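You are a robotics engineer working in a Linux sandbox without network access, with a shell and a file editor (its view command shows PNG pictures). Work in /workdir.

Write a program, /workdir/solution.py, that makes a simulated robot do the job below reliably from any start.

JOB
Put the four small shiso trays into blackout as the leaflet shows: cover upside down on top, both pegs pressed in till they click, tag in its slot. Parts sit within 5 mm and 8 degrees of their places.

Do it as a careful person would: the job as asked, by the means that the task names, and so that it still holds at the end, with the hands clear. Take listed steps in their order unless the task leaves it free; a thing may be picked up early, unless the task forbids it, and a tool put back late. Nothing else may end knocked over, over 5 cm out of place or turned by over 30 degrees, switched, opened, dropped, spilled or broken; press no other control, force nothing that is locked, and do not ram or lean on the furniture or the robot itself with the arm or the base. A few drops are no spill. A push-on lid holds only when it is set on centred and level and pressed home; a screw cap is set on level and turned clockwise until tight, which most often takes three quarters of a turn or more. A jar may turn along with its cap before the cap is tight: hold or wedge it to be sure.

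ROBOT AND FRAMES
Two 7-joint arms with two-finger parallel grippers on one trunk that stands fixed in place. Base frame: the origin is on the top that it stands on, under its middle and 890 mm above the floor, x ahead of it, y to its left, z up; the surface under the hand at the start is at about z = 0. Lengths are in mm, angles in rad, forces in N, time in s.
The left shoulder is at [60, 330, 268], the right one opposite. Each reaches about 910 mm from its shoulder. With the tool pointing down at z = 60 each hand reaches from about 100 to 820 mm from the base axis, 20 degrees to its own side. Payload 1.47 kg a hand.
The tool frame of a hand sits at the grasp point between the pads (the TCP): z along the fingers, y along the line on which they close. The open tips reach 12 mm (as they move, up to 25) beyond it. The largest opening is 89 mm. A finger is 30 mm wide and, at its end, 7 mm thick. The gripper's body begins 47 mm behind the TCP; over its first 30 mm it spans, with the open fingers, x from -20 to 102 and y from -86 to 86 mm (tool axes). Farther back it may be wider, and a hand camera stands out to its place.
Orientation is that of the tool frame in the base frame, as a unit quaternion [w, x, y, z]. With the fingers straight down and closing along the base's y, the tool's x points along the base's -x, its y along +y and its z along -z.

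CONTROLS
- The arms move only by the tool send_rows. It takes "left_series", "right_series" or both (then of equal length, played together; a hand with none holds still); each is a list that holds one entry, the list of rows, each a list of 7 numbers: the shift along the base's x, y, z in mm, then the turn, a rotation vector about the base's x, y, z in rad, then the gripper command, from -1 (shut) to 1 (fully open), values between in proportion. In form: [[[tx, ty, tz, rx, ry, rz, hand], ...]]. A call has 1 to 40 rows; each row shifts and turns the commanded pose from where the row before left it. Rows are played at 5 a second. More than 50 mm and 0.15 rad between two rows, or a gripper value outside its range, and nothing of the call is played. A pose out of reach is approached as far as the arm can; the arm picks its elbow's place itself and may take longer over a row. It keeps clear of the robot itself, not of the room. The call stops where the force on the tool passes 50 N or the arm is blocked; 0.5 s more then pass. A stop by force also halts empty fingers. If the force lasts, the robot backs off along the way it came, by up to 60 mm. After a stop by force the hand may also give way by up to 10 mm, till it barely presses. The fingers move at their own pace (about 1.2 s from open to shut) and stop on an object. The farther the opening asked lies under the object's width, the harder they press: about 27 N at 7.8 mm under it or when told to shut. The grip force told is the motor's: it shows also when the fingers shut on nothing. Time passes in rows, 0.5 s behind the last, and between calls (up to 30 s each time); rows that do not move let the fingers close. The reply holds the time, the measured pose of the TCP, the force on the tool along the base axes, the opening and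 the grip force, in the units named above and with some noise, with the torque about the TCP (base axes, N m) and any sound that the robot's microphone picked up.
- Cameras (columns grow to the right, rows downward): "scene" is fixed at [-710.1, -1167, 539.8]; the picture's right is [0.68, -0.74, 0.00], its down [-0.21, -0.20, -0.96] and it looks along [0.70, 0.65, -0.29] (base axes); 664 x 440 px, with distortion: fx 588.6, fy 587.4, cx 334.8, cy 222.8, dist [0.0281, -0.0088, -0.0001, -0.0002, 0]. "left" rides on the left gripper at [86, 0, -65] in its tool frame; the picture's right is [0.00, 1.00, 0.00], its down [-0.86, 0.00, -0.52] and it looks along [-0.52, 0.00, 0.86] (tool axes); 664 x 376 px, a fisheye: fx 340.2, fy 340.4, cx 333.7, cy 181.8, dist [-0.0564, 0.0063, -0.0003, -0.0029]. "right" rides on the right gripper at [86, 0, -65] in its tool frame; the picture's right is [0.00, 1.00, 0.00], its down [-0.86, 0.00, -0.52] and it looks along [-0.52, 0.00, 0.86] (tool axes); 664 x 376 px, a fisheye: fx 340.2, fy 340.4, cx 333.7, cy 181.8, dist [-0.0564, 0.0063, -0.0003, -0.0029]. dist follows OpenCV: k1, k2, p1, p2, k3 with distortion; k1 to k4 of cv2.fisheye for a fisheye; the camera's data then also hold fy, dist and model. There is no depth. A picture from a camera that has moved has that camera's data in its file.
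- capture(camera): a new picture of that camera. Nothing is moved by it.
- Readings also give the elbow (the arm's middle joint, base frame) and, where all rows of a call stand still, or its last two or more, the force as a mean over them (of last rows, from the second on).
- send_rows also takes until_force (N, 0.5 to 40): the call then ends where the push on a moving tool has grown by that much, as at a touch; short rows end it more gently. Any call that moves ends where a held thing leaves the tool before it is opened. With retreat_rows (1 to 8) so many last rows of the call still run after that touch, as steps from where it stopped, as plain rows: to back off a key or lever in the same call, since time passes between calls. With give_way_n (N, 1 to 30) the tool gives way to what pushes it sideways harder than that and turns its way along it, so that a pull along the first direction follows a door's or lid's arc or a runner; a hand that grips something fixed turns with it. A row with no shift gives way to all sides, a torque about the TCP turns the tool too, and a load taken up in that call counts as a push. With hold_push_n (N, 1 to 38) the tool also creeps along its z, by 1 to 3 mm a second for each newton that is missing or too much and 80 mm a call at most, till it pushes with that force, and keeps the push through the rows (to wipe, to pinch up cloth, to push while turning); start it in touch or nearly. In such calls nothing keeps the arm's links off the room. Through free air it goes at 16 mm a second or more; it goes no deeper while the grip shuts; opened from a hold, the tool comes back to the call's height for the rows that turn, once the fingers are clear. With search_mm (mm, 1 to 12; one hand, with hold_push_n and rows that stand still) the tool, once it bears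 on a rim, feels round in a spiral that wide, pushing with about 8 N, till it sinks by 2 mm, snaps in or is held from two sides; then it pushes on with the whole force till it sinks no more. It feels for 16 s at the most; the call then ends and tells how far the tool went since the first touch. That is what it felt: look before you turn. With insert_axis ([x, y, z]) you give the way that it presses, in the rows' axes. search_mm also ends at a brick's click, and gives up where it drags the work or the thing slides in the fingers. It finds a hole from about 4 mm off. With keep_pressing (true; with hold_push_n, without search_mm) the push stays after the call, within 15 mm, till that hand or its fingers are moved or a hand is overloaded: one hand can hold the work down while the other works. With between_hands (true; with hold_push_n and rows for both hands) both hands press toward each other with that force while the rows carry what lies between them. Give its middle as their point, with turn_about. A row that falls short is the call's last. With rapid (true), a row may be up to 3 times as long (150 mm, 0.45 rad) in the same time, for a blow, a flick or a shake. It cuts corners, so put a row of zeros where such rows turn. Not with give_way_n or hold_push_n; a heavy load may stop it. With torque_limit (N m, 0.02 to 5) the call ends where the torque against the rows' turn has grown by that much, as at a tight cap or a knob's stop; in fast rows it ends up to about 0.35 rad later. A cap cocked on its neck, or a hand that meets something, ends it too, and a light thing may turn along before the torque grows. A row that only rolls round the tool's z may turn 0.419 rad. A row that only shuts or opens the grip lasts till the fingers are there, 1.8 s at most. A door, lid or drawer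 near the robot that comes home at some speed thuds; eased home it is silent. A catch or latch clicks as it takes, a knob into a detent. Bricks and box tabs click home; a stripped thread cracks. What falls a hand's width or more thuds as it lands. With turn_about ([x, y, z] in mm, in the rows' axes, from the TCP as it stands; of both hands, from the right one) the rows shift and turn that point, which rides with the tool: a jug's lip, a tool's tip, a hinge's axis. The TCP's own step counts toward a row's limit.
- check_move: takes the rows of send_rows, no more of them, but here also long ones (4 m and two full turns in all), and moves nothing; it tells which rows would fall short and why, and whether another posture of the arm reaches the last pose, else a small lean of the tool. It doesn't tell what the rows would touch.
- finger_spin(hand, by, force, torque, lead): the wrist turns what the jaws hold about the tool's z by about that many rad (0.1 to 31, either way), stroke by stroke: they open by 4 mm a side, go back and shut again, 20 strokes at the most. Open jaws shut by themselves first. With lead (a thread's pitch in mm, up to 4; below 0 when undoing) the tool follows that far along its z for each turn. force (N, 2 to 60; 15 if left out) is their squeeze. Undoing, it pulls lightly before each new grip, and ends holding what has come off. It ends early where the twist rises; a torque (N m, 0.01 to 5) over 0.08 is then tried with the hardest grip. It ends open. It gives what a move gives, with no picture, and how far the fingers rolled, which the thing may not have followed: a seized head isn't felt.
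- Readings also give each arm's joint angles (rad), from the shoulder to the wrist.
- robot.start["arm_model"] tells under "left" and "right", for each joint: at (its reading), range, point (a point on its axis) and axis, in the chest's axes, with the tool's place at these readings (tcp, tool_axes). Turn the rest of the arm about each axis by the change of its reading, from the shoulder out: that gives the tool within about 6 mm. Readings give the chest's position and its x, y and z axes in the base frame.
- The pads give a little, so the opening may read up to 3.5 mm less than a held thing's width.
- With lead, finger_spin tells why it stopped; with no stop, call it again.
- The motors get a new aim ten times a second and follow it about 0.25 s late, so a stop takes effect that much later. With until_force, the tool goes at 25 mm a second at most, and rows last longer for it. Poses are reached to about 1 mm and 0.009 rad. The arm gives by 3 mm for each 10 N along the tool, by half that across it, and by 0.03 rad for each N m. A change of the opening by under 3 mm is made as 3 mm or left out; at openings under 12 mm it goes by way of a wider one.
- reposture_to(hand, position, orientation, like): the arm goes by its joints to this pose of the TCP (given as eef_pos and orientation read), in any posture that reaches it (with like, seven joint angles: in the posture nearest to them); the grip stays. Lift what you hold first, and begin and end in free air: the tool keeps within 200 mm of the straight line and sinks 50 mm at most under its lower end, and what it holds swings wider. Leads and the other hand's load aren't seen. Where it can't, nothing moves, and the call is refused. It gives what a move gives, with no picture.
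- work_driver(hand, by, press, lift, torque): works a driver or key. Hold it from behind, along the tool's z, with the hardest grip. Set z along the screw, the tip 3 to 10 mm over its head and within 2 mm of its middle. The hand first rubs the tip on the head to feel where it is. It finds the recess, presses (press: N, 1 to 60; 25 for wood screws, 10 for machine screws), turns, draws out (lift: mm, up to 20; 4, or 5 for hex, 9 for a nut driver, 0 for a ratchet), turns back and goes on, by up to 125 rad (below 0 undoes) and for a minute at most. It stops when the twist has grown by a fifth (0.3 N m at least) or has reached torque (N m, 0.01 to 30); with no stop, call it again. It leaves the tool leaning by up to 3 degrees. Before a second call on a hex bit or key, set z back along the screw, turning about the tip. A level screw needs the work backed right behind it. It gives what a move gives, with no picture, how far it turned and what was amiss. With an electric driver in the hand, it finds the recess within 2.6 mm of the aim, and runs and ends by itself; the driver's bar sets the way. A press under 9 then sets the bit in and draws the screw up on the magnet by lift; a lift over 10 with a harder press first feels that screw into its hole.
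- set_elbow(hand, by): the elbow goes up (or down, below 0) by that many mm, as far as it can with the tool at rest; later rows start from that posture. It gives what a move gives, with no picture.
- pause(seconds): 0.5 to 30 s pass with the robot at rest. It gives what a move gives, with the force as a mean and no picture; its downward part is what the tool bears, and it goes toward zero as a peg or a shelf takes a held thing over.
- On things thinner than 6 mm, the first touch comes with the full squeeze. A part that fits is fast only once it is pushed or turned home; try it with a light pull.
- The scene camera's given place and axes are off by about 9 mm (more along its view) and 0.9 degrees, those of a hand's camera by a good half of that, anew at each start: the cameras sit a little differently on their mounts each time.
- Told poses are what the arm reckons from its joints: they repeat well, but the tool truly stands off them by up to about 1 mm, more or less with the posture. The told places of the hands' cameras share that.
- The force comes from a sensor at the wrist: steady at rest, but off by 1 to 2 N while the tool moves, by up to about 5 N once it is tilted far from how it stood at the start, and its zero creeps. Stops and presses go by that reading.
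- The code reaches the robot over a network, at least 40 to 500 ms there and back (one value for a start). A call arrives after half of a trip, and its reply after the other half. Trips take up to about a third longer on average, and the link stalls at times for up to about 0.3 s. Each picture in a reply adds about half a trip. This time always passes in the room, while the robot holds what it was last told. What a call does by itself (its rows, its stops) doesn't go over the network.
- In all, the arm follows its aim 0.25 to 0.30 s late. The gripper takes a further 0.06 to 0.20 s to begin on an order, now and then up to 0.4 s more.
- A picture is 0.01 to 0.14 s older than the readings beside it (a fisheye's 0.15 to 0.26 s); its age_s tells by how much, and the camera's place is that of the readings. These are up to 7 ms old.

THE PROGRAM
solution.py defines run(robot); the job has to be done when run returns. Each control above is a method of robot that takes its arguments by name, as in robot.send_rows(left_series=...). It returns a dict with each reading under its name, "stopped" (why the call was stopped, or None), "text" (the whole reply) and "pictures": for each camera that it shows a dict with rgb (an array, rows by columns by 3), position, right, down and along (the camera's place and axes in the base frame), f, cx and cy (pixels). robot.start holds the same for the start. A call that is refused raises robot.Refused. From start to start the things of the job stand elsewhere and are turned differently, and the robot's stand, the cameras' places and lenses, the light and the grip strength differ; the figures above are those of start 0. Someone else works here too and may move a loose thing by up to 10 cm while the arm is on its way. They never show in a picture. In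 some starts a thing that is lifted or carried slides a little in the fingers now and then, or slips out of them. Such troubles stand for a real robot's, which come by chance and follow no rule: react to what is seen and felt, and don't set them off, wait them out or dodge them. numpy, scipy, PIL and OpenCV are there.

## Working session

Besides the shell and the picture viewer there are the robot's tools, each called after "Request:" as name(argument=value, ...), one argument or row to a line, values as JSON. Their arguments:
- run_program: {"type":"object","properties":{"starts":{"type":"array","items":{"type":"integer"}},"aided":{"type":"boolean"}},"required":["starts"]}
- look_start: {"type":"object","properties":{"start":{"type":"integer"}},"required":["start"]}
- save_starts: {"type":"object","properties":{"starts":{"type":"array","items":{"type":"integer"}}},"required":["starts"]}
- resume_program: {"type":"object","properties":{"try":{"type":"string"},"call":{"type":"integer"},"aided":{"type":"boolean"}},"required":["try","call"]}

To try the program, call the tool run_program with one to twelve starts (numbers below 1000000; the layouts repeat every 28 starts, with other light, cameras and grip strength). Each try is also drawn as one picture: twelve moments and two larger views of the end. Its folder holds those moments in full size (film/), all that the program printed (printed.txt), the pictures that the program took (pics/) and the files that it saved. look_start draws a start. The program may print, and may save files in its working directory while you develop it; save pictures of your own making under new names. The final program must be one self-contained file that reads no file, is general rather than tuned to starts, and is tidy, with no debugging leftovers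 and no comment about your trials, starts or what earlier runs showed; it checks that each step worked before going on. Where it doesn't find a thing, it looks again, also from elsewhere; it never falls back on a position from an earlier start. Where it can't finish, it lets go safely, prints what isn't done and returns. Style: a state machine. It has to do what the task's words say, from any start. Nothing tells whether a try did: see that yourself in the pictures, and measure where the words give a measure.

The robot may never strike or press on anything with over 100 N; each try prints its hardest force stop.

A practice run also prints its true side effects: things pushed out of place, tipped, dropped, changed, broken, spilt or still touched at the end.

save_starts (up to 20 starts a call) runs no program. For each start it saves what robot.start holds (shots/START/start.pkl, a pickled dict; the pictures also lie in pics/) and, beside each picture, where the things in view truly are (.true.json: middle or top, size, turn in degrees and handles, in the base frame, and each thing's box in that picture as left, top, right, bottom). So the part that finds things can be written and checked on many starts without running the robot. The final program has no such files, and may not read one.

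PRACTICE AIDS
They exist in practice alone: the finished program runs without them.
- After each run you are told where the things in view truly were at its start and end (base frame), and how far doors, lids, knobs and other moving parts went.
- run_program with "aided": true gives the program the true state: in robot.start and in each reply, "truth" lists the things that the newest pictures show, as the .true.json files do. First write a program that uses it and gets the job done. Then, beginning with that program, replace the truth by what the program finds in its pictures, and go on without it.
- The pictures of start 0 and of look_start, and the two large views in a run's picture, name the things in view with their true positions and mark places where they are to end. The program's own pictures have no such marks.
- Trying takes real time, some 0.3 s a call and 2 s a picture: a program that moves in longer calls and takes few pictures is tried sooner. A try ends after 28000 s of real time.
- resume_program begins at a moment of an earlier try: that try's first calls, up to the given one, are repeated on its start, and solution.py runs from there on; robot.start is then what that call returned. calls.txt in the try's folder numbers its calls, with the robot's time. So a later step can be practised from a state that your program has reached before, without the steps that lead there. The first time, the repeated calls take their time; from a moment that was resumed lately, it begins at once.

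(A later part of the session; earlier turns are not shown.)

```bash
cd /workdir && cat src/b_arm.py
```

```text
# ---------------------------------------------------------------- the robot

FULL_OPENING = 89.0
PARKED = vec(0.6, -0.75, -1.3, 1.7, -0.7, 1.6, -1.2)
STRIDES = vec(0.45, 0.45, 0.45, 0.45, 0.6, 0.6, 1.2)
SIDE_GIVE = 0.12
CAMERA_PLACE, CAMERA_SLANT = vec(86, 0, -65), 25 * DEG
CAMERA_AIM = vec(-np.sin(CAMERA_SLANT), 0, np.cos(CAMERA_SLANT))
NO_LOAD = np.zeros((0, 4))
ROBOT_STAND = [Box((0, 0, 40), (130, 130, 140), 30), Box((-45, 0, 70), (190, 80, 50)),
               Box((-100, 0, 440), (50, 50, 800), 25, turn(Y * -14 * DEG))]


def tip_length(opening):
    """How far the finger tips stand beyond the TCP."""
    return float(np.interp(opening, [0, 16, 30, 50, 70, 89], [24.6, 25.2, 25, 23, 19, 12.5]))


def hand_spheres(opening):
    """The gripper as rows of (x, y, z, radius) in the tool frame."""
    tip, gap = tip_length(opening), opening / 2
    knuckle = np.interp(opening, [0, 40, 89], [47, 62, 77]), np.interp(opening, [0, 40, 89], [-46, -50, -68])
    rows = []
    for s in (-1, 1):
        rows += [(x, s * (gap + 3.5), tip - z, 3.5) for x in np.linspace(-12, 12, 5) for z in (3.5, 9)]
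        rows += [(x, s * (gap + 6.5), tip - z, 6.5) for x in (-9, 0, 9) for z in (17, 27, 37)]
        rows += [(x, s * (gap + 12), tip - 48, 10) for x in (-7, 7)]
        rows += [(0, s * knuckle[0], knuckle[1], 11), (0, s * (knuckle[0] + gap + 14) / 2, (knuckle[1] + tip - 48) / 2, 10)]
        rows += [(0, s * 33, -68, 26), (0, s * 24, -100, 33), (0, s * 14, -130, 38)]
    rows += [(0, 0, -68, 26), (0, 0, -170, 42), (0, 42, -165, 15), (-42, 0, -92, 21), (-42, 0, -112, 21),
             (90, 0, -79, 23), (60, 0, -103, 13)]
    return np.array(rows, float)


HAND_COUNT = len(hand_spheres(0))


class Chain:
    """Kinematics of one arm; postures come as arrays of shape (n, 7)."""

    def __init__(self, start, side):
        model = start["arm_model"][side]
        chest = np.array(start["chest position"], float)
        self.at = np.array(model["at"])
        self.low, self.high = np.array(model["range"]).T
        self.points = np.array(model["point"]) + chest
        self.axes = unit(np.array(model["axis"]))
        self.tcp = np.array(model["tcp"]) + chest
        self.tool = Rotation.from_matrix(np.array(model["tool_axes"]).T).as_matrix()
        self.skew = np.array([np.cross(np.eye(3), a) for a in self.axes])
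        self.skew2 = self.skew @ self.skew
        self.base = self.points[0]

    def forward(self, q):
        """TCP, tool axes, joint axes and joint points."""
        n = len(q)
        rot, shift = np.tile(np.eye(3), (n, 1, 1)), np.zeros((n, 3))
        axes, points = np.empty((n, 7, 3)), np.empty((n, 7, 3))
        sin, ver = np.sin(q - self.at), 1 - np.cos(q - self.at)
        for i in range(7):
            axes[:, i], points[:, i] = rot @ self.axes[i], rot @ self.points[i] + shift
            rot = rot @ (np.eye(3) + sin[:, i, None, None] * self.skew[i] + ver[:, i, None, None] * self.skew2[i])
            shift = points[:, i] - rot @ self.points[i]
        return rot @ self.tcp + shift, rot @ self.tool, axes, points

    def pose(self, q):
        tcp, tool, _, _ = self.forward(q[None])
        return tcp[0], tool[0]

    def step(self, q, position, rotation, damping):
        """The smallest joint step toward a pose, and the error left before it."""
        tcp, tool, axes, points = self.forward(q)
        spin = Rotation.from_matrix(rotation @ tool.transpose(0, 2, 1)).as_rotvec()
        error = np.hstack([(position - tcp) / 300, spin])
        jt = np.concatenate([np.cross(axes, tcp[:, None] - points) / 300, axes], 2)
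        dq = (jt @ np.linalg.solve(jt.transpose(0, 2, 1) @ jt + damping * np.eye(6), error[..., None]))[..., 0]
        return dq / np.maximum(1, np.abs(dq).max(1) / 0.5)[:, None], np.linalg.norm(error, axis=1)

    def agility(self, q):
        """How far postures are from a singular one."""
        tcp, _, axes, points = self.forward(q)
        return np.linalg.svd(np.concatenate([np.cross(axes, tcp[:, None] - points) / 300, axes], 2), compute_uv=False)[:, -1]

    def solve(self, position, rotation, rng):
        """Postures for n poses, each from a random guess, and which of them reach their pose."""
        q = rng.uniform(self.low * 0.85, self.high * 0.85, (len(position), 7))
        q[:, 1] *= 0.6
        q[:, 2] *= 0.5
        q[:, 3] = rng.uniform(1.0, 2.8, len(q))
        for _ in range(36):
            dq, error = self.step(q, position, rotation, 1e-3)
            q = np.clip(q + dq, self.low + 0.14, self.high - 0.12)
        return q, error < 2e-3

    def track(self, q, positions, rotations):
        """Follows paths of shape (steps, n, ...) as the controller does; gives the postures and which paths hold."""
        trace, good = [q], np.ones(len(q), bool)
        for position, rotation in zip(positions, rotations):
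            for _ in range(3):
                dq, error = self.step(q, position, rotation, 1e-5)
                q = q + dq
            good &= (error < 6e-3) & (np.abs(q - trace[-1]).max(1) < 0.6)
            trace.append(q)
        return np.array(trace), good

    def slack(self, q):
        return np.minimum(q - self.low, self.high - q).min(-1)

    def spheres(self, q, in_hand):
        """Centres (n, m, 3) and radii of the arm: 4 for the column, 4 upper arm, 5 forearm, 2 wrist, then `in_hand`."""
        tcp, tool, axes, p = self.forward(q)
        fore = unit(p[:, 4] - p[:, 3] - axes[:, 4] * ((p[:, 4] - p[:, 3]) * axes[:, 4]).sum(1, keepdims=True))
        crook = p[:, 3] + 60 * fore
        parts = [p[:, 0] - Z * h for h in (220, 150, 80, 0)]
        parts += [p[:, 1] + (p[:, 2] - p[:, 1]) * f for f in (0.25, 0.5, 0.75)] + [p[:, 3]]
        parts += [crook + (p[:, 4] - crook) * f for f in (0.2, 0.4, 0.6, 0.8, 1.0)]
        parts += [p[:, 6] - tool[:, :, 2] * h for h in (55, 100)]
        radii = [56, 52, 56, 72, 72, 62, 56, 72, 60, 48, 46, 54, 58, 48, 48]
        hand = tcp[:, None] + in_hand[:, :3] @ tool.transpose(0, 2, 1)
        return np.concatenate([np.stack(parts, 1), hand], 1), np.r_[radii, in_hand[:, 3]]


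def sphere_gap(a, radii_a, b, radii_b):
    """Least gap between two sets of spheres, for each posture."""
    square = (a * a).sum(-1)[..., :, None] + (b * b).sum(-1)[..., None, :] - 2 * a @ b.swapaxes(-1, -2)
    return (np.sqrt(np.maximum(square, 0)) - radii_a[:, None] - radii_b).min((-1, -2))


class Link:
    """The connection to the robot, with its newest readings."""

    def __init__(self, robot):
        self.robot, self.readings, self.sounds = robot, robot.start, []
        self.rng = np.random.default_rng(0)
        self.arms = {side: Arm(self, side) for side in SIDES}

    def call(self, name, **arguments):
        try:
            self.readings = getattr(self.robot, name)(**arguments)
        except self.robot.Refused as refusal:
            raise Unreachable(str(refusal)) from None
        self.sounds += [line for line in self.readings["text"].splitlines() if line.startswith("heard")]
        stopped = self.readings["stopped"]
        if stopped and "left the tool" in stopped:
            raise Slipped(stopped)
        return stopped

    def heard(self, *words):
        return any(word in sound for word in words for sound in self.sounds)

    def rest(self, seconds=0.5):
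        self.call("pause", seconds=seconds)


class Plan:
    """One way for an arm to follow a path: its postures on the way, and what that costs."""

    def __init__(self, arm, choice, path, opening, obstacles, postures, marks, cost):
        self.arm, self.choice, self.path, self.opening, self.obstacles = arm, choice, path, opening, obstacles
        self.postures, self.marks, self.cost = postures, marks, cost
        self.entry, self.exit = postures[0], postures[-1]

    def carries(self, load, first, last, obstacles):
        """Whether a load (spheres in the tool frame) stays clear between two poses of the path."""
        postures = self.postures[self.marks[first]:self.marks[last] + 1]
        return self.arm.clearance(postures, obstacles, np.vstack([hand_spheres(20), load]), self.arm.other.parked()).min() > 0

    def renewed(self):
        """The path for the things as they were last seen, if the arm can follow it from where it stands."""
        path = self.choice()
        change = max(apart(a, b) for a, b in zip(path, self.path))
        if change > 25 or change > 3 and not self.arm.plans([(None, path, 0)], self.obstacles, self.opening, start=self.arm.posture):
            raise Moved("the way has to be planned anew")
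        return path


class Arm:
    """One arm: readings, collision-checked planning and moves."""

    def __init__(self, link, side):
        self.link, self.side = link, side
        self.chain = Chain(link.robot.start, side)
        self.asked = FULL_OPENING
        self.load = NO_LOAD

    def read(self, name):
        return np.array(self.link.readings[f"{self.side}_{name}"], float)

    @property
    def pose(self):
        return self.read("eef_pos"), Rotation.from_quat(np.roll(self.read("orientation"), -1)).as_matrix()

    @property
    def posture(self):
        return self.read("joint angles")

    @property
    def opening(self):
        return float(self.read("gripper_width"))

    @property
    def force(self):
        return self.read("wrist_force")

    @property
    def other(self):
        return self.link.arms[SIDES[1 - SIDES.index(self.side)]]

    def shape(self):
        return np.vstack([hand_spheres(self.opening), self.load])

    def body(self, posture=None, shape=None):
        """The larger spheres of the arm, as it stands or in another posture, with the housings of its shoulder."""
        posture, shape = self.posture if posture is None else posture, self.shape() if shape is None else shape
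        (centres,), radii = self.chain.spheres(posture[None], shape[shape[:, 3] > 9])
        across = self.chain.forward(posture[None])[2][0, 1]
        housings = [centres[k] + across * offset for k, offset in ((3, 68), (3, -68), (4, 58), (4, -58))]
        return np.vstack([centres, housings]), np.r_[radii[:3] + 10, radii[3:], [56] * 4]

    def parked(self):
        return self.body(PARKED, hand_spheres(FULL_OPENING))

    def clearance(self, q, obstacles, shape, beside):
        """Room to spare for each posture, with the other arm's spheres `beside`; links are asked more room than fingers."""
        centres, radii = self.chain.spheres(q, shape)
        moving, padded = centres[:, 4:], radii[4:] + np.clip(radii[4:] - 10, 0, 30) * 0.4
        room = (moving[..., 2] - padded).min(1) + 1.0
        for box in obstacles + ROBOT_STAND:
            room = np.minimum(room, (box.distance(moving) - padded).min(1))
        coarse = np.flatnonzero(radii > 9)
        ends = coarse[coarse >= 13]
        room = np.minimum(room, sphere_gap(centres[:, ends], radii[ends], centres[:, :8], radii[:8]) + 4)
        room = np.minimum(room, sphere_gap(centres[:, 10:13], radii[10:13], centres[:, :4], radii[:4]) + 10)
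        margins = np.where(np.arange(len(shape)) < HAND_COUNT, 32, 10)
        room = np.minimum(room, sphere_gap(centres[:, 15:], radii[15:] + margins, centres[:, :3], radii[:3]))
        hand = coarse[coarse >= 15]
        room = np.minimum(room, sphere_gap(centres[:, hand], radii[hand], centres[:, 8:12], radii[8:12]) + 4)
        return np.minimum(room, sphere_gap(centres[:, coarse], radii[coarse], *beside) - 15)

    def plans(self, options, obstacles, opening, beside=None, guesses=12, start=None):
        """Ways to follow one of the options (choice, poses, penalty), cheapest first.

        All options have as many poses. With `start`, they begin in that posture."""
        if not options:
            return []
        beside = self.other.parked() if beside is None else beside
        ways = [[np.array([o[1][k][j] for o in options]) for j in (0, 1)] for k in range(len(options[0][1]))]
        positions, rotations, marks = [ways[0][0]], [ways[0][1]], [0]
        for (p0, r0), (p1, r1) in zip(ways, ways[1:]):
            spin = rotvec(r1 @ r0.transpose(0, 2, 1))
            count = int(np.ceil(max(np.linalg.norm(p1 - p0, axis=1).max() / 45, np.linalg.norm(spin, axis=1).max() / 0.2, 1)))
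            for f in np.arange(1, count + 1) / count:
                positions.append(p0 + (p1 - p0) * f)
                rotations.append(turn(spin * f) @ r0)
            marks.append(marks[-1] + count)
        positions, rotations = np.array(positions), np.array(rotations)
        reach = np.linalg.norm(positions - 247 * rotations[..., 2] - self.chain.base, axis=-1)
        index = np.flatnonzero((reach.max(0) < 730) & (reach.min(0) > 170))
        if not len(index):
            return []
        if start is None:
            index = np.repeat(index, guesses)
            q, solved = self.chain.solve(positions[0, index], rotations[0, index], self.link.rng)
            index, q = index[solved], q[solved]
        else:
            q = np.tile(start, (len(index), 1))
        if not len(index):
            return []
        trace, good = self.chain.track(q, positions[1:, index], rotations[1:, index])
        ahead = trace if start is None else trace[1:]
        slack = self.chain.slack(ahead).min(0)
        good &= (slack > (0.07 if start is None else 0.02)) & (trace[..., 3].min(0) > 0.4)
        elbow = np.min([self.chain.forward(q)[3][:, 3, 2] for q in trace[::3]], 0)
        cost = (np.array([options[i][2] for i in index]) + 4 * np.maximum(0, 0.35 - slack) + np.maximum(0, 520 - elbow) / 150
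                + 0.12 * np.linalg.norm(trace[0] - self.posture, axis=1) + 0.15 * np.abs(trace[..., 4]).max(0)
                + 0.15 * np.abs(trace[..., 2]).max(0) + 2 * np.maximum(0, 0.9 - trace[..., 3].min(0))
                + 0.3 * np.abs(np.diff(trace, axis=0)).max((0, 2), initial=0))
        keep, room, shape = np.flatnonzero(good), np.full(len(index), np.inf), hand_spheres(opening)
        for k in sorted(range(len(ahead)), key=lambda k: positions[k - len(ahead), :, 2].mean()):
            if len(keep):
                room[keep] = np.minimum(room[keep], self.clearance(ahead[k, keep], obstacles, shape, beside))
                keep = keep[room[keep] > 0]
        cost += np.maximum(0, 6 - room) / 6
        if len(keep):
            cost[keep] += 25 * np.maximum(0, 0.14 - np.min([self.chain.agility(q[keep]) for q in trace[::2]], 0))
        return [Plan(self, *options[index[k]][:2], opening, obstacles, trace[:, k], marks, cost[k]) for k in keep[np.argsort(cost[keep])]]

    def route(self, here, goal, obstacles, shape, beside):
        """Postures that lead by straight joint moves to the goal, clear of the obstacles, or None."""
        least = min(12.0, *(self.clearance(np.array([here, goal]), obstacles, shape, beside) - 3))

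        def free(a, b):
            steps = np.linspace(a, b, 3 + int(np.abs(b - a).max() / 0.05))[1:-1]
            return self.clearance(steps, obstacles, shape, beside).min() > least

        if free(here, goal):
            return [goal]
        rng = self.link.rng
        for spread in (0.3, 0.6, 1.0):
            vias = here + (goal - here) * rng.uniform(0.1, 0.9, (80, 1)) + rng.normal(0, spread, (80, 7))
            vias = np.clip(vias, self.chain.low + 0.15, self.chain.high - 0.15)
            vias = vias[(self.clearance(vias, obstacles, shape, beside) > 25) & (self.chain.forward(vias)[0][:, 2] < 700)]
            length = np.linalg.norm(vias - here, axis=1) + np.linalg.norm(vias - goal, axis=1)
            for via in vias[np.argsort(length)[:25]]:
                if free(here, via) and free(via, goal):
                    return [via, goal]
        return None

    def reposture(self, goal, obstacles):
        """Goes to a posture by the joints, in pieces short enough to keep to the checked route."""
        if np.abs(goal - self.posture).max() < 0.02:
            return
        stations = self.route(self.posture, goal, obstacles, self.shape(), self.other.body())
        if stations is None:
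            raise Unreachable(f"no free route for the {self.side} arm")
        for station in stations:
            here = self.posture
            postures = np.linspace(here, station, 2 + int((np.abs(station - here) / STRIDES).max()))
            for a, b in zip(postures, postures[1:]):
                self.glide(a, b)

    def glide(self, a, b):
        """One move by the joints, or two shorter ones where the robot refuses it."""
        position, rotation = self.chain.pose(b)
        orientation = np.roll(Rotation.from_matrix(rotation).as_quat(), 1)
        try:
            stopped = self.link.call("reposture_to", hand=self.side, position=position.tolist(),
                                     orientation=orientation.tolist(), like=b.tolist())
        except Unreachable:
            if np.abs(b - a).max() < 0.12:
                raise
            self.glide(a, (a + b) / 2)
            self.glide((a + b) / 2, b)
        else:
            if stopped:
                raise Trouble(stopped)

    def row(self, a, b, count=1):
        """The row that, played `count` times, leads from one pose to the other."""
        return [*((b[0] - a[0]) / count).tolist(), *(rotvec(b[1] @ a[1].T) / count).tolist(), self.asked / FULL_OPENING * 2 - 1]

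    def rows(self, poses, step, angle):
        rows = []
        for a, b in zip([self.pose, *poses], poses):
            count = pieces(a, b, step, angle)
            rows += [self.row(a, b, count)] * count
        return rows

    def still(self, count):
        return [[0.0] * 6 + [self.asked / FULL_OPENING * 2 - 1]] * count

    def miss(self, pose):
        return apart(self.pose, pose)

    def send(self, rows, **settings):
        """Plays rows; tells whether they ended early, which only a call with settings may."""
        for first in range(0, len(rows), 40):
            stopped = self.link.call("send_rows", **{f"{self.side}_series": [rows[first:first + 40]]}, **settings)
            if stopped and not settings:
                raise Trouble(stopped)
            if stopped:
                return True
        return False

    def move(self, *poses, step=40.0, angle=0.14, within=4.0):
        """Follows the poses in straight lines, corrects the end once if need be, and checks that the tool arrived."""
        if len(poses) > 1 or self.miss(poses[0]) > 0.5:
            self.send(self.rows(poses, step, angle) + self.still(2))
        if within < self.miss(poses[-1]) < 25:
            self.send(self.rows(poses[-1:], step, angle) + self.still(2))
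        if self.miss(poses[-1]) > 7:
            raise Unreachable(f"the {self.side} hand fell short of its aim")

    def feel(self, target, force, step=3.0):
        """Moves toward a pose till the push has grown by `force`; tells whether it touched."""
        return self.send(self.rows([target], step, 0.05) + self.still(1), until_force=force)

    def press(self, most):
        """Presses down step by step till a snap is heard or the force is reached, and eases off; tells whether it snapped.

        Each step takes back the sideways give of the loaded arm."""
        (start, _), zero, steps = self.pose, self.force, []
        self.link.sounds.clear()
        while len(steps) < 12 and (self.force - zero)[2] < most and not self.link.heard("snap", "click"):
            aside = np.clip(start - self.pose[0] + (self.force - zero) * SIDE_GIVE, -2.5, 2.5)
            steps.append(vec(*aside[:2], -1.8))
            self.send([self.row((start, DOWN), (start + steps[-1], DOWN))] + self.still(2))
        self.send([self.row((start + sum(steps), DOWN), (start, DOWN), 2)] * 2 + self.still(2))
        return self.link.heard("snap", "click")

    def grip(self, opening):
        self.asked = float(np.clip(opening, 0, FULL_OPENING))
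        self.send(self.still(3))
        return self.opening
```

```bash
cd /workdir && cat src/f_plans.py; cat tools/mk.sh tools/dev.py tools/trace.py tools/truth_eyes.py tools/vis.py tools/off.py; cat /tmp/v8.py /tmp/sub.py
```

```text
# ---------------------------------------------------------------- planning the steps
# The choice of each option is a function that gives its path for the scene as last seen.

OPENINGS = {"pot": 44, "cover": 40, "peg": 26, "tag": 14}
LOADS = {"pot": POT_SPHERES, "cover": COVER_SPHERES, "peg": PEG_SPHERES, "tag": TAG_SPHERES}
READY, CARRY_HEIGHT, PEG_PROUD = 65.0, 100.0, 8.0
# Pinched by an ear, the cover turns in the fingers under its weight; friction holds it between two angles.
DROOP, HANGING = 64 * DEG, 97 * DEG
# Pinched deep by upright fingers, it sags by this much and locks.
SAG = 20 * DEG
COVER_HANG, TRIP_OVERLAP = EAR_END + HOLE, 5.0
RAISED, TRIPPED = 6, 11
EASY_PEG = 3.3


def option(path_of, penalty, *arguments):
    def choice():
        return path_of(*arguments)
    choice.arguments = arguments
    return choice, choice(), penalty


def visit(tool):
    """Tool poses: ready, at work, withdrawn."""
    return [shifted(tool, Z * READY), tool, shifted(tool, Z * READY)]


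def pick_and_place(start, goal, grasp, lift, detour=0.0):
    """Tool poses: ready, grasp, lifted, on the way, over the goal, at the goal, withdrawn."""
    first, last = compose(start, grasp), compose(goal, grasp)
    up, over = (shifted(tool, Z * max(lift - part[0][2], 45)) for tool, part in ((first, start), (last, goal)))
    return [shifted(first, Z * READY), first, up, shifted(between(up, over, 0.5), X * detour), over, last, shifted(last, Z * READY)]


def raising(cover, tilt, lean):
    """Stations (cover, grasp angle) on which its +y ear is lifted round the other one till it hangs.

    The fingers start `tilt` off upright, leaning away from the cover, and end leaning by `lean` toward its open side."""
    up = cover[1][2, 2] > 0
    foot = cover[0] + cover[1] @ (vec(0, -158, -TRAY_DEPTH) if up else vec(0, -EAR_END, 0))
    chord = cover[0] + cover[1] @ PIVOT - foot
    out, slope = unit(chord * [1, 1, 0]), np.arcsin(unit(chord)[2])
    sense, droop = (1, DROOP) if up else (-1, np.pi - HANGING)
    stations = [(cover, sense * (90 * DEG - tilt))]
    for fraction, rise in ((0.35, 0), (0.7, 0), (1, 0), (1, 1)):
        angle = slope + (droop - slope) * fraction
        pivot = foot + (out * np.cos(angle) + Z * np.sin(angle)) * np.interp(fraction, [0, 1], [np.linalg.norm(chord), COVER_HANG + 12])
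        pivot[2] = max(foot[2], BOARD_TOP) + COVER_HANG + 25 if rise else pivot[2]
        stations.append((raised(pivot, -out * sense, angle if up else np.pi - angle), sense * (90 * DEG - tilt - angle)))
    return stations + [(raised(pivot, -out * sense, HANGING), hanging_grasp(lean))]


def hanging_grasp(lean):
    return lean + 90 * DEG - HANGING


def laying(tray, lean, end, tilt, skew):
    """Stations on which the hanging cover trips over the end of one ear of the tray and comes down toward `end`.

    With `skew` it comes down turned about that ear's hole."""
    facing = turn(Z * skew) @ tray[1][:, 1] * end
    trip, stations = tray[0] - tray[1][:, 1] * end * HOLE - facing * (EAR_END - HOLE), []
    for angle, back in zip(vec(83, 83, 68, 52, 36, 22, 10, abs(skew) / DEG / 8) * DEG, (22, 0, 0, 0, 0, 0, 0, 0)):
        length = COVER_HANG - np.interp(angle / DEG, [20, 60], [0, TRIP_OVERLAP])
        pivot = trip + (facing * np.cos(angle) + Z * np.sin(angle)) * length + (Z * np.cos(angle) - facing * np.sin(angle)) * EAR_THICK / 2
        grasp = np.interp(angle / DEG, [0, 83], [tilt - 90 * DEG, hanging_grasp(lean)])
        stations.append((raised(pivot - facing * back, facing, np.pi - angle), grasp))
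    return stations


def swing_between(a, b, long_way):
    swing = wrap(bearing(b[1][:, 2]) - bearing(a[1][:, 2]))
    return swing - 2 * np.pi * np.sign(swing) * long_way


def carrying(first, last, long_way, bends, height):
    """Stations between two hanging ones, with the cover's lower end at `height`.

    `bends` has two rows (x, y, turn) by which the way leaves the straight one."""
    (a, angle), (b, _) = first, last
    swing = swing_between(a, b, long_way)
    return [((vec(*(a[0] + (b[0] - a[0]) * f)[:2] + bend[:2], height + EAR_END), turn(Z * (swing * f + bend[2])) @ a[1]), angle)
            for f, bend in zip((0, 1 / 3, 2 / 3, 1), np.pad(bends, ((1, 1), (0, 0))))]


def ear_path(stations, sign):
    poses = [compose(pose, ear_grasp(angle, sign)) for pose, angle in stations]
    return [shifted(poses[0], Z * READY), *poses, shifted(poses[-1], Z * READY)]


def room_for(spheres, obstacles):
    return min((box.distance(spheres[:, :3]) - spheres[:, 3]).min() for box in obstacles)


def cheapest(plans, count=6):
    return list(itertools.islice(plans, count))


def cost_of(pair):
    return pair[0].cost + pair[1].cost + 0.1 * np.abs(pair[0].exit - pair[1].entry).max()


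class Planner:
    """Finds clear paths for each step, cheapest first."""

    def __init__(self, link, scene):
        self.link, self.scene = link, scene
        self.arms = list(link.arms.values())

    def either_arm(self, options, obstacles, opening, guesses=8):
        return sorted((p for arm in self.arms for p in arm.plans(options, obstacles, opening, guesses=guesses)), key=lambda p: p.cost)

    def transfers(self, options, obstacles, opening, load_of):
        """The best ways to carry a part along paths from `pick_and_place`."""
        return cheapest(p for p in self.either_arm(options, obstacles, opening) if p.carries(load_of(p), 2, 4, obstacles))

    def view(self, arms, target, distance, azimuths, slants):
        """Ways to have a hand's camera look at a point, so far off the vertical; the azimuth is the side on which it rides."""
        def path(azimuth, slant):
            axes = turn(Z * azimuth) @ turn(Y * (slant - CAMERA_SLANT)) @ np.diag([1.0, -1.0, -1.0])
            return [(target - axes @ (CAMERA_PLACE + distance * CAMERA_AIM), axes)]

        options = [option(path, k / 2, azimuth * DEG, slant * DEG) for azimuth in azimuths for k, slant in enumerate(slants)]
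        return sorted((p for arm in arms for p in arm.plans(options, self.scene.obstacles(), FULL_OPENING, guesses=16)), key=lambda p: p.cost)

    def pot(self, colour):
        scene = self.scene

        def path(azimuth, tilt, sign, quarter, detour):
            grasp = compose(level([0, 0, 0], azimuth), knob_grasp(tilt, sign))
            return pick_and_place(scene[colour], spun(scene.seat(colour), quarter), grasp, CARRY_HEIGHT, detour)

        def load_of(plan):
            return placed(POT_SPHERES, compose(inverse(plan.path[1]), scene[colour]))

        twist = yaw_of(scene[colour]) - yaw_of(scene["tray"])
        quarters = [q for q in np.arange(4) * 90 * DEG if abs(wrap(q - twist)) < 130 * DEG]
        for tilts, detours in (([0], [0, -80]), ([0, 25 * DEG], [0, 110]), ([0, 25 * DEG, 40 * DEG], [-150, 0, 200])):
            options = [option(path, tilt + abs(detour) / 400 + 0.2 * abs(wrap(quarter - twist)), azimuth, tilt, sign, quarter, detour)
                       for azimuth in np.arange(0, 360, 30) * DEG for tilt in tilts for sign in ((1, -1) if tilt else (1,))
                       for quarter in quarters for detour in detours]
            plans = self.transfers(options, scene.obstacles(colour), OPENINGS["pot"], load_of)
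            if plans and (plans[0].cost < 1.6 or len(tilts) > 1):
                break
        return plans

    def lay_downs(self):
        """Each (arm, sign, lean, end, tilt, skew) with which the hanging cover can be laid on the tray."""
        obstacles, found = self.scene.obstacles("ears", "cover"), []
        for skews in ([0], [-5 * DEG, 5 * DEG], [-10 * DEG, 10 * DEG]):
            for arm, sign, lean in itertools.product(self.arms, (1, -1), vec(-20, 5, 30) * DEG):
                options = [(way, ear_path(laying(self.scene["tray"], lean, *way), sign)[1:], 0)
                           for way in itertools.product((1, -1), (0, 25 * DEG), skews)]
                load = placed(COVER_SPHERES, inverse(ear_grasp(hanging_grasp(lean), sign)))
                ways = {p.choice for p in arm.plans(options, obstacles, OPENINGS["cover"], guesses=20) if p.carries(load, 0, 1, [])}
                found += [(arm, sign, lean, *way) for way in sorted(ways)]
            if found:
                break
        return found

    def raisings(self, covers, arm, sign, lean):
        """Plans to raise the cover from any of these poses; their choice is (index, half turn, tilt)."""
        tilts = vec(55, 65) * DEG if covers[0][1][2, 2] > 0 else vec(0, 25) * DEG
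        options = [((k, half, tilt), ear_path(raising(spun(cover, half), tilt, lean), sign)[:-1], tilt - tilts[0])
                   for k, cover in enumerate(covers) for half in (0, np.pi) for tilt in tilts]
        return arm.plans(options, self.scene.obstacles("ears", "cover"), OPENINGS["cover"], guesses=20 if len(covers) == 1 else 4)

    def cover(self, lay_downs, rounds=8):
        """Ways to raise the cover by an ear till it hangs, carry it over and lay it down the other way up."""
        scene, rng = self.scene, self.link.rng
        obstacles, hindrances = scene.obstacles("ears", "cover"), scene.obstacles("cover") + ROBOT_STAND

        def stations(lean, half, tilt, end, last_tilt, skew, long_way, bends, height):
            rise, fall = raising(spun(scene["cover"], half), tilt, lean), laying(scene["tray"], lean, end, last_tilt, skew)
            return rise + carrying(rise[-1], fall[0], long_way, bends, height) + fall

        def path(sign, *way):
            return ear_path(stations(*way), sign)

        def free(poses):
            swept = [placed(COVER_SPHERES, between(a, b, f)) for a, b in zip(poses, poses[1:]) for f in np.linspace(0, 1, 5)]
            return room_for(np.vstack(swept), hindrances) > 0

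        def clear_of_arms(plan):
            sign, lean = plan.choice.arguments[:2]
            return plan.carries(placed(COVER_SPHERES, inverse(ear_grasp(hanging_grasp(lean), sign))), RAISED, TRIPPED, [])

        ends = []
        for grip, falls in itertools.groupby(lay_downs, lambda way: way[:3]):
            rises = sorted({p.choice[1:] for p in self.raisings([scene["cover"]], *grip)})
            ends += [(*grip, *rise, *fall[3:]) for fall in falls for rise in rises]
        plans = []
        for attempt in range(rounds if ends else 0):
            bends = (rng.normal(0, 1, (2, 3)) * vec(70, 50, 0.4) + vec(30, 0, 0)) * (attempt % 4 > 0)
            options = {arm: [] for arm in self.arms}
            for (arm, sign, *way), long_way in itertools.product(ends, (False, True)):
                for height in (40, 100):
                    poses = [pose for pose, _ in stations(*way, long_way, bends, height)[RAISED - 1:TRIPPED]]
                    swing = abs(swing_between(poses[0], poses[-1], long_way))
                    if swing < 4.8 and free(poses[:-1]):
                        length = sum(np.linalg.norm(a[0] - b[0]) for a, b in zip(poses, poses[1:]))
                        options[arm].append(option(path, swing / 5 + length / 800 + (way[2] + way[4] - 1) * 1.2, sign, *way, long_way, bends, height))
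                        break
            for arm in self.arms:
                plans += cheapest(filter(clear_of_arms, arm.plans(options[arm], obstacles, OPENINGS["cover"])), 2)
            if plans and min(p.cost for p in plans) < 2.8 + 0.15 * attempt:
                break
        return sorted(plans, key=lambda p: p.cost)

    def free_spots(self, name, xs, yaws, room):
        """Poses on the board with room to spare for a part that lies as it does now."""
        scene, part = self.scene, self.scene[name]
        height = BOARD_TOP + (TRAY_DEPTH if name == "cover" else HEAD_WIDTH / 2)
        axes = np.eye(3) if name == "cover" else np.column_stack([Z, -Y, X])
        spots = [compose(scene["board"], (vec(x, y, height - BOARD_TOP), turn(Z * yaw) @ axes))
                 for x in xs for y in np.arange(-420, 421, 60) for yaw in yaws]
        others = scene.obstacles(name, "board") + [box.placed(scene["board"]) for box in BULK["board"] if box is not BOARD]
        return [spot for spot in spots if room_for(placed(LOADS[kind(name)], spot), others) > room
                and np.linalg.norm(spot[0] - part[0]) + 100 * np.linalg.norm(rotvec(spot[1] @ part[1].T)) > 25]

    def cover_shift(self, lay_downs):
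        """Ways to carry the cover, open side up, to a place from which it can be laid on the tray."""
        scene, now = self.scene, self.scene["cover"]
        spots = self.free_spots("cover", (-20, 30), np.arange(0, 180, 22.5) * DEG, 12)
        ease = {}
        for grip in {way[:3] for way in lay_downs} if spots else ():
            for p in self.raisings(spots, *grip):
                ease[p.choice[0]] = min(p.cost, ease.get(p.choice[0], np.inf))

        def path(k, half, goal_half, sign, lift):
            grasp = ear_grasp(90 * DEG, sign, 11, -3.5)
            return pick_and_place(spun(scene["cover"], half), spun(spots[k], goal_half), grasp, lift)

        def load_of(plan):
            held = inverse(ear_grasp(90 * DEG, plan.choice.arguments[3], 11, -3.5))
            sagging = compose(held, (PIVOT - turn(X * SAG) @ PIVOT, turn(X * SAG)))
            return np.vstack([placed(COVER_SPHERES, held), placed(COVER_SPHERES, sagging)])

        best = sorted(ease, key=lambda k: ease[k] + np.linalg.norm(spots[k][0] - now[0]) / 500)
        for k in best[:14]:
            options = [option(path, abs(wrap(yaw_of(now) + half - yaw_of(spots[k]) - goal_half)) / 3 + lift / 200, k, half, goal_half, sign, lift)
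                       for half in (0, np.pi) for goal_half in (0, np.pi) for sign in (1, -1) for lift in (170, 235)]
            plans = self.transfers(options, scene.obstacles("ears", "cover"), OPENINGS["cover"], load_of)
            if plans and Planner(self.link, Scene(scene, cover=spots[k])).cover(lay_downs, 4):
                return plans
        return []

    def fetch_and_set(self, name, goal, grasps, pick_turns, place_turns, opening):
        """Pairs of plans that take a small part and set it at `goal()`; the arm may change its posture in between.

        `grasps` are pairs (grasp, penalty); the turns are pairs (angle about the part's z, penalty)."""
        def fetch(k, angle):
            return visit(compose(spun(self.scene[name], angle), grasps[k][0]))

        def deliver(k, angle):
            return visit(compose(spun(goal(), angle), grasps[k][0]))

        obstacles, pairs = self.scene.obstacles(name, "ears"), []
        for arm in self.arms:
            options = [option(fetch, cost + grasps[k][1], k, angle) for k in range(len(grasps)) for angle, cost in pick_turns]
            picks = arm.plans(options, obstacles, opening)
            for k in {p.choice.arguments[0] for p in picks}:
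                places = arm.plans([option(deliver, cost, k, angle) for angle, cost in place_turns], obstacles, opening)
                pairs += itertools.product(cheapest((p for p in picks if p.choice.arguments[0] == k), 3), cheapest(places, 3))
        return sorted(pairs, key=cost_of)

    def peg(self, name, goal):
        """Ways to stand a peg in the hole where it would have the pose `goal()`."""
        if stands(self.scene[name]):
            grasps = [(standing_peg_grasp(tilt * DEG, sign), tilt / 30) for tilt in (0, 22, 45) for sign in (1, -1)]
            pick_turns = [(angle * DEG, 0) for angle in range(0, 360, 30)]
        else:
            grasps, pick_turns = [(lying_peg_grasp(tilt * DEG, sign), 0) for tilt in (32, 45) for sign in (1, -1)], [(0, 0)]
        place_turns = [(angle * DEG, abs(angle) / 80) for angle in range(-120, 121, 20)]
        return self.fetch_and_set(name, lambda: shifted(goal(), Z * PEG_PROUD), grasps, pick_turns, place_turns, OPENINGS["peg"])

    def peg_shift(self, name, goal):
        """Ways to move a lying peg to a place from which it can be stood at `goal()`."""
        spots = self.free_spots(name, (-50, 30), np.arange(0, 360, 90) * DEG, 70)
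        spots.sort(key=lambda spot: np.linalg.norm(spot[0] - goal()[0]) + np.linalg.norm(spot[0] - self.scene[name][0]) / 2)
        onward = ((spot, Planner(self.link, Scene(self.scene, **{name: spot})).peg(name, goal)) for spot in spots[:32])
        for spot in cheapest((spot for spot, pairs in onward if pairs and cost_of(pairs[0]) < EASY_PEG - 0.3), 1):
            pairs = []
            for tilt, angle in itertools.product(vec(0, 25, 45) * DEG, vec(0, 90, 20, -20, 75, 105, 40, -40) * DEG):
                offsets = (0, -6, 6, -11, 11) if tilt == 0 else (0, -3, 3)
                grasps = [(peg_pinch(angle + half, offset, tilt, sign), abs(offset) / 25 + abs(np.sin(2 * angle)))
                          for offset in offsets for sign in (1, -1) for half in ((0, np.pi) if tilt else (0,))]
                pairs += self.fetch_and_set(name, lambda: spot, grasps, [(0, 0)], [(0, 0)], np.ptp(peg_outline(angle)) + 8)
                if pairs and min(map(cost_of, pairs)) < 3.2:
                    break
            return sorted(pairs, key=cost_of)
        return []

    def press(self, name, end):
        """Ways to press on the head of a peg that stands in its hole."""
        def path(azimuth, tilt, sign):
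            return visit(compose(spun(self.scene.hole(end), azimuth), peg_press(tilt, sign)))

        options = [option(path, tilt / 15, azimuth * DEG, tilt * DEG, sign)
                   for azimuth in range(-120, 121, 30) for tilt in (0, 20, 40) for sign in (1, -1)]
        return cheapest(self.either_arm(options, self.scene.obstacles(name), 0))

    def tag(self):
        grasps = [(tag_grasp(tilt * DEG, sign), tilt / 40) for tilt in (0, 20, 35, 50) for sign in (1, -1)]
        turns = [(0, 0), (np.pi, 0)]
        return self.fetch_and_set("tag", self.scene.slot, grasps, turns, turns, OPENINGS["tag"])
#!/bin/bash
# dev build: src + dev helpers + given files
cd /workdir; cat src/[a-y]_*.py tools/dev.py ${@:-exp.py} > solution.py; python3 -c "import ast;ast.parse(open('solution.py').read())"


# ---- dev helpers
import pickle, time
np.set_printoptions(suppress=True,precision=2,linewidth=200)
def truth(link,name):
    return [t for t in link.readings['truth'] if name in t['name'] and 'trigger' not in t['name']]
def tshow(link,*names):
    for n in names:
        for a in truth(link,n): print('   TRUE',a['name'],a['centre'],a['yaw'],a['tilt'],a['foot_top_z'])
def show(arm,tag=''):
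    r=arm.link.readings;h=arm.side
    snd=[l for l in r['text'].split('\n') if 'sound' in l or 'click' in l or 'thud' in l]
    print(tag,h,r['t'],r[h+'_eef_pos'],r['stopped'],'F',r[h+'_wrist_force'],'M',r[h+'_moment'],'w',r[h+'_gripper_width'],r[h+'_finger_force'],'q',np.round(r[h+'_joint angles'],2).tolist(),snd)
_n=[0]
def snap(link,cam,name=None):
    link.call('pause',seconds=.5)
    r=link.robot.capture(camera=cam); r['state']=link.readings; _n[0]+=1
    pickle.dump(r,open(f'cap_{name or _n[0]}.pkl','wb'))
    if 'truth' in r: link.readings=dict(link.readings,truth=r['truth'])
    return r
def true_pose(t,flipped=False):
    n,c,y=t['name'],np.array(t['centre'],float),t['yaw']*DEG
    if 'watering' in n: return level(c-heading(y-90*DEG)*9+Z*20,y-90*DEG)
    if 'cover' in n: return compose(level(c-Z*20,y-90*DEG),TURNED_OVER) if t['tilt']>90 or flipped else level(c+Z*20,y-90*DEG)
    if 'shiso' in n: return level([c[0],c[1],c[2]-31.5],y)
    if 'tag' in n: return level(c-Z*25,y-90*DEG)
    if 'board' in n: return level([c[0],c[1],8],y+90*DEG)
    if 'leaflet' in n: return level((c-heading(y+90*DEG)*97)*[1,1,0],y+90*DEG)
    if 'bottle' in n: return level(c*[1,1,0],0)
    if 'peg' in n:
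        if t['tilt']<30: return level(c,y)
        a=heading(y+90*DEG); return c,np.column_stack([Z,np.cross(a,Z),a])
def true_scene(link):
    s=Scene(); T=lambda n:truth(link,n)
    for k,n in (('tray','watering'),('cover','cover'),('tag','crop tag'),('board','board')): s[k]=true_pose(T(n)[0])
    s.update(zip(PEGS,[true_pose(t) for t in T('rim peg')]))
    s.update(zip(('pink','purple','orange','blue'),sorted([true_pose(t) for t in T('shiso')],key=lambda p:(p[0][0]>380,p[0][1]))))
    s['leaflet']=true_pose(T('leaflet')[0]); s['bottle']=true_pose(T('bottle')[0])
    return s

import builtins
_log=open('log.txt','w')
def print(*a,**k):
    builtins.print(*a,file=_log,flush=True)
    if a and isinstance(a[0],str) and not a[0].startswith((' ','==')): builtins.print(' '.join(map(str,a))[:110])
def traced(job):
    link=job.link; oc=link.call; cpu=[time.process_time()]
    def call(name,**k):
        h=k.get('hand') or ('left' if 'left_series' in k else 'right'); arm=link.arms[h]; q0=arm.posture; t0=link.readings['t']+time.process_time()-cpu[0]
        try: return oc(name,**k)
        except Unreachable as e:
            print('      REFUSED',name,h,q0,k.get('like') and np.array(k['like']),e); name='pause'; raise
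        finally:
            r=link.readings; cpu[0]=time.process_time()
            extra=[l.replace("the force on the tool changed by as much as was asked; the commanded pose now lies on the row's line, as far along as the tool got",'TOUCH') for l in r['text'].split('\n') if not l.startswith(('left_','right_','t:','chest','left joints','right joints','stops so far'))]
            if name=='reposture_to': print('      GLIDE',h,round(r['t']-t0,2),round(np.abs(arm.posture-q0).max(),2),round(np.abs(arm.posture-k['like']).max(),2),q0.round(2).tolist(),arm.posture.round(2).tolist())
            if name!='pause' and (extra or 'until_force' in k or name=='send_rows' and np.abs(arm.force).max()>5):
                print('     ',name,h,k.get('until_force',''),r['t'],r[h+'_eef_pos'],'F',r[h+'_wrist_force'],'w',r[h+'_gripper_width'],extra)
    link.call=call
    for nm in ('survey','calibrate','seat_pot','check_pots','lay_cover','shift_cover','place_peg','shift_peg','peg_to_rack','peg_to_tray','press_peg','insert_tag','check_all','recover','seek','gauge_hang','find_again','shift_tag'):
        def wrap_(f,nm=nm):
            def g(*a,**k):
                print('==',nm,job.part,link.readings['t'],*([a[0][0]] if nm in('seek',) else []))
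                r=f(*a,**k)
                if nm=='gauge_hang': print('    hang',r)
                return r
            g.__name__=nm; return g
        if hasattr(job,nm): setattr(job,nm,wrap_(getattr(job,nm)))
    oe=job.enter
    def enter(plans):
        p=oe(plans); print('   plan',p.arm.side,round(p.cost,1),'tilt',round(np.arccos(min(1,-p.path[min(1,len(p.path)-1)][1][2,2]))/DEG),'args',[np.round(np.array(a,float),2).tolist() for a in getattr(p.choice,'arguments',())][:8]); return p
    job.enter=enter
    return job
def run(robot):
    traced(Job(robot)).run()

exec_cam=None
def _proj(p,P):
    q=(np.asarray(P,float)-p['position'])@np.array([p['right'],p['down'],p['along']]).T; d=p['dist']
    r=np.hypot(q[...,0],q[...,1])+1e-12; th=np.arctan2(r,q[...,2]); t2=th*th
    td=th*(1+t2*(d[0]+t2*(d[1]+t2*(d[2]+t2*d[3]))))
    return np.stack([p['f']*q[...,0]/r*td+p['cx'],p['fy']*q[...,1]/r*td+p['cy']],-1)
TRUE_NAME={'tray':'watering','cover':'cover','tag':'crop tag','board':'board','pot':'shiso','peg':'rim peg','leaflet':'leaflet','bottle':'bottle'}
NOISE=0.6
class Eyes:
    def __init__(s,link,scene): s.link,s.scene=link,scene; s.n=0; s.rng=np.random.default_rng(1)
    def picture(s,arm,names=(),held=None):
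        s.link.rest(); r=s.link.robot.capture(camera=arm.side); s.n+=1
        pickle.dump(dict(pictures=r['pictures'],truth=r['truth'],state={k:v for k,v in s.link.readings.items() if k not in('truth','pictures')},names=names,held=held,prior=dict(s.scene),asked=arm.asked),open(f'cap_{s.n:03d}.pkl','wb'))
        return r
    def find(s,pictures):
        class L: readings=s.link.robot.start
        del s.scene['unseen']; s.scene.update(true_scene(L))
    def review(s,p): pass
    def look(s,arm,names,held):
        r=s.picture(arm,names,held)
        class L: readings=r
        for n in names:
            old=s.scene[n]; k=kind(n); c=truth(L,TRUE_NAME[k])
            mid={'pot':31.5,'tag':25,'cover':-20,'tray':-20}.get(k,0)
            centre=old[0]+old[1][:,2]*mid
            c=[t for t in c if np.linalg.norm(t['centre']-centre)<250 and not any(m!=n and kind(m)==k and np.linalg.norm((s.scene[m][0]-t['centre'])[:2])<(8 if k=='peg' else 30) for m in s.scene)]
            if not c:
                print('   (not in view)',n); continue
            t=min(c,key=lambda t:np.linalg.norm(t['centre']-centre)); new=true_pose(t)
            if k=='peg' and t['tilt']>=30:
                p=r['pictures'][arm.side]; hsv=cv2.cvtColor(p['rgb'],cv2.COLOR_RGB2HSV); m=(hsv[...,0]>12)&(hsv[...,0]<35)&(hsv[...,1]>110)
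                def cnt(sg):
                    u=_proj(p,[new[0]+new[1][:,2]*sg*a+new[1][:,1]*b for a in (8,11,14) for b in (-7,-6,6,7)]).round().astype(int)
                    return m[u[:,1].clip(0,375),u[:,0].clip(0,663)].sum()
                if cnt(-1)>cnt(1) or cnt(-1)==cnt(1) and new[1][:,2]@old[1][:,2]<0: new=(new[0],turn(Z*np.pi)@new[1])
            elif k=='peg': new=(new[0],old[1] if stands(old) else np.eye(3))
            elif k in('pot','cover','tag') and new[1][2,2]*old[1][2,2]>0:
                per=np.pi/2 if k=='pot' else np.pi; d=rotvec(new[1].T@old[1])[2]; new=spun(new,np.round(d/per)*per)
            new=shifted(new,s.rng.normal(0,NOISE,3)*[1,1,.3])
            print(f'   see {s.n} {n}',t['centre'],t['yaw'],t['tilt'],'change',new[0]-old[0])
            s.scene[n]=new
"""offline vision helpers"""
import os; os.environ['OMP_NUM_THREADS']='1'
exec(open('/workdir/tools/off.py').read())
from PIL import Image, ImageDraw
_mock={}
def load(run,n):
    c=pickle.load(open(f'/workdir/runs/{run}/cap_{n:03d}.pkl','rb'))
    k=int(run.split('start')[1])%28
    link=Link(_mock.setdefault(k,Mock(k))); link.readings=c['state']
    side,p=list(c['pictures'].items())[0]; arm=link.arms[side]; arm.asked=c['asked']
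    return c,p,arm
def fresh(): return {s:level([0,0,0],0) for s in SIDES}
def truth_scene(run):
    return true_scene(type('L',(),dict(readings=Mock(int(run.split('start')[1])%28).start)))
def overlay(view,scene,names,scale=2,reach=3,mask=True,text=''):
    img=view.rgb.copy()
    if mask: img=img*(0.75+0.25*view.clear[...,None])+(1-view.clear[...,None])*vec(0.0,0.12,0.2)
    im=Image.fromarray((img*255).clip(0,255).astype(np.uint8)).resize((int(664*scale),int(376*scale)),Image.BICUBIC); d=ImageDraw.Draw(im)
    for n in names:
        if n not in scene or n not in SHAPES: continue
        e=view.edges(scene,n,reach)
        if not len(e.points): continue
        for p,o,s in zip((view.project(e.points)+.5)*scale,e.offsets,e.strengths):
            d.rectangle([p[0]-.6,p[1]-.6,p[0]+.6,p[1]+.6],fill=(0,255,255) if s>.5 and abs(o)<1.2 else (255,0,0) if s>.5 else (120,0,255))
    im=im.rotate(180); ImageDraw.Draw(im).text((3,3),text,fill=(255,255,0)); return im
def montage(ims,cols,out):
    w=max(i.width for i in ims);h=max(i.height for i in ims)
    W=Image.new('RGB',(w*cols,h*((len(ims)+cols-1)//cols)))
    for i,im in enumerate(ims): W.paste(im,(w*(i%cols),h*(i//cols)))
    W.save(out)
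RUNS=[f'033_start{k}' for k in range(6)]+[f'036_start{k}' for k in (6,7,9,10,12,14,15)]
"""offline helpers: library + mock robot"""
import glob,pickle,json
src=''.join(open(f).read() for f in sorted(glob.glob('/workdir/src/[a-y]_*.py')))
exec(src+open('/workdir/tools/dev.py').read())
np.set_printoptions(suppress=True,precision=2,linewidth=200)
class Mock:
    class Refused(Exception): pass
    def __init__(s,k):
        s.start=pickle.load(open(f'/workdir/shots/{k}/start.pkl','rb'))
        T={}
        for f in glob.glob(f'/workdir/shots/{k}/pics/*.true.json'):
            j=json.load(open(f))
            for t in (j if isinstance(j,list) else j['things']): T[(t['name'],tuple(t['centre']))]=t
        s.start['truth']=list(T.values())
exec(open('/workdir/tools/vis.py').read())
import sys
for run in RUNS[int(sys.argv[1])::2]:
    ref=Scene(pickle.load(open(f'/tmp/fit3_{run}.pkl','rb'))[0]); e=Eyes(None,Scene())
    views=[View(*load(run,n)[1:],e.mounts) for n in range(1,15)]; line=run
    for name in (*SEATS,'tray','cal','tray','cover','board','leaflet','bottle','cal2',*PEGS):
        t=time.time()
        if name=='cal': e.calibrate(views[:8]); continue
        if name=='cal2': e.calibrate(views); continue
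        s=e.search(name,views if name in PEGS else views[:8])
        if s is None: line+=f' {name}:NONE'; continue
        e.scene[name]=s.pose
        r=min((ref[n] for n in (PEGS if name in PEGS else [name])),key=lambda p:np.linalg.norm(p[0]-s.pose[0]))
        d=np.linalg.norm((s.pose[0]-r[0])[:2]); y=wrap(yaw_of(s.pose)-yaw_of(r),{'pot':90,'cover':180,'bottle':180}.get(kind(name),360)*DEG)/DEG*(name not in PEGS)
        other=[merit(f) for f in e.found if apart(f.pose,s.pose)>15 and not(kind(name) in('cover','bottle') and apart(f.pose,spun(s.pose,np.pi))<15)]
        if name not in SEATS: line+=f' {name[:3]} {merit(s):.2f}/{max(other,default=0):.2f} {d:.0f},{y:.0f} {time.time()-t:.1f}s|'
    print(line); pickle.dump((dict(e.scene),e.mounts),open(f'/tmp/found_{run}.pkl','wb'))
def sub(f,a,b,n=1):
    f='/workdir/src/'+f if '/' not in f else f
    s=open(f).read(); assert s.count(a)>=1,(f,a); open(f,'w').write(s.replace(a,b) if n==0 else s.replace(a,b,n))
def cut(f,a,b,new):
    """replace from start of a up to start of b"""
    f='/workdir/src/'+f if '/' not in f else f
    s=open(f).read(); i=s.index(a); j=s.index(b,i) if b else len(s); open(f,'w').write(s[:i]+new+s[j:])
```

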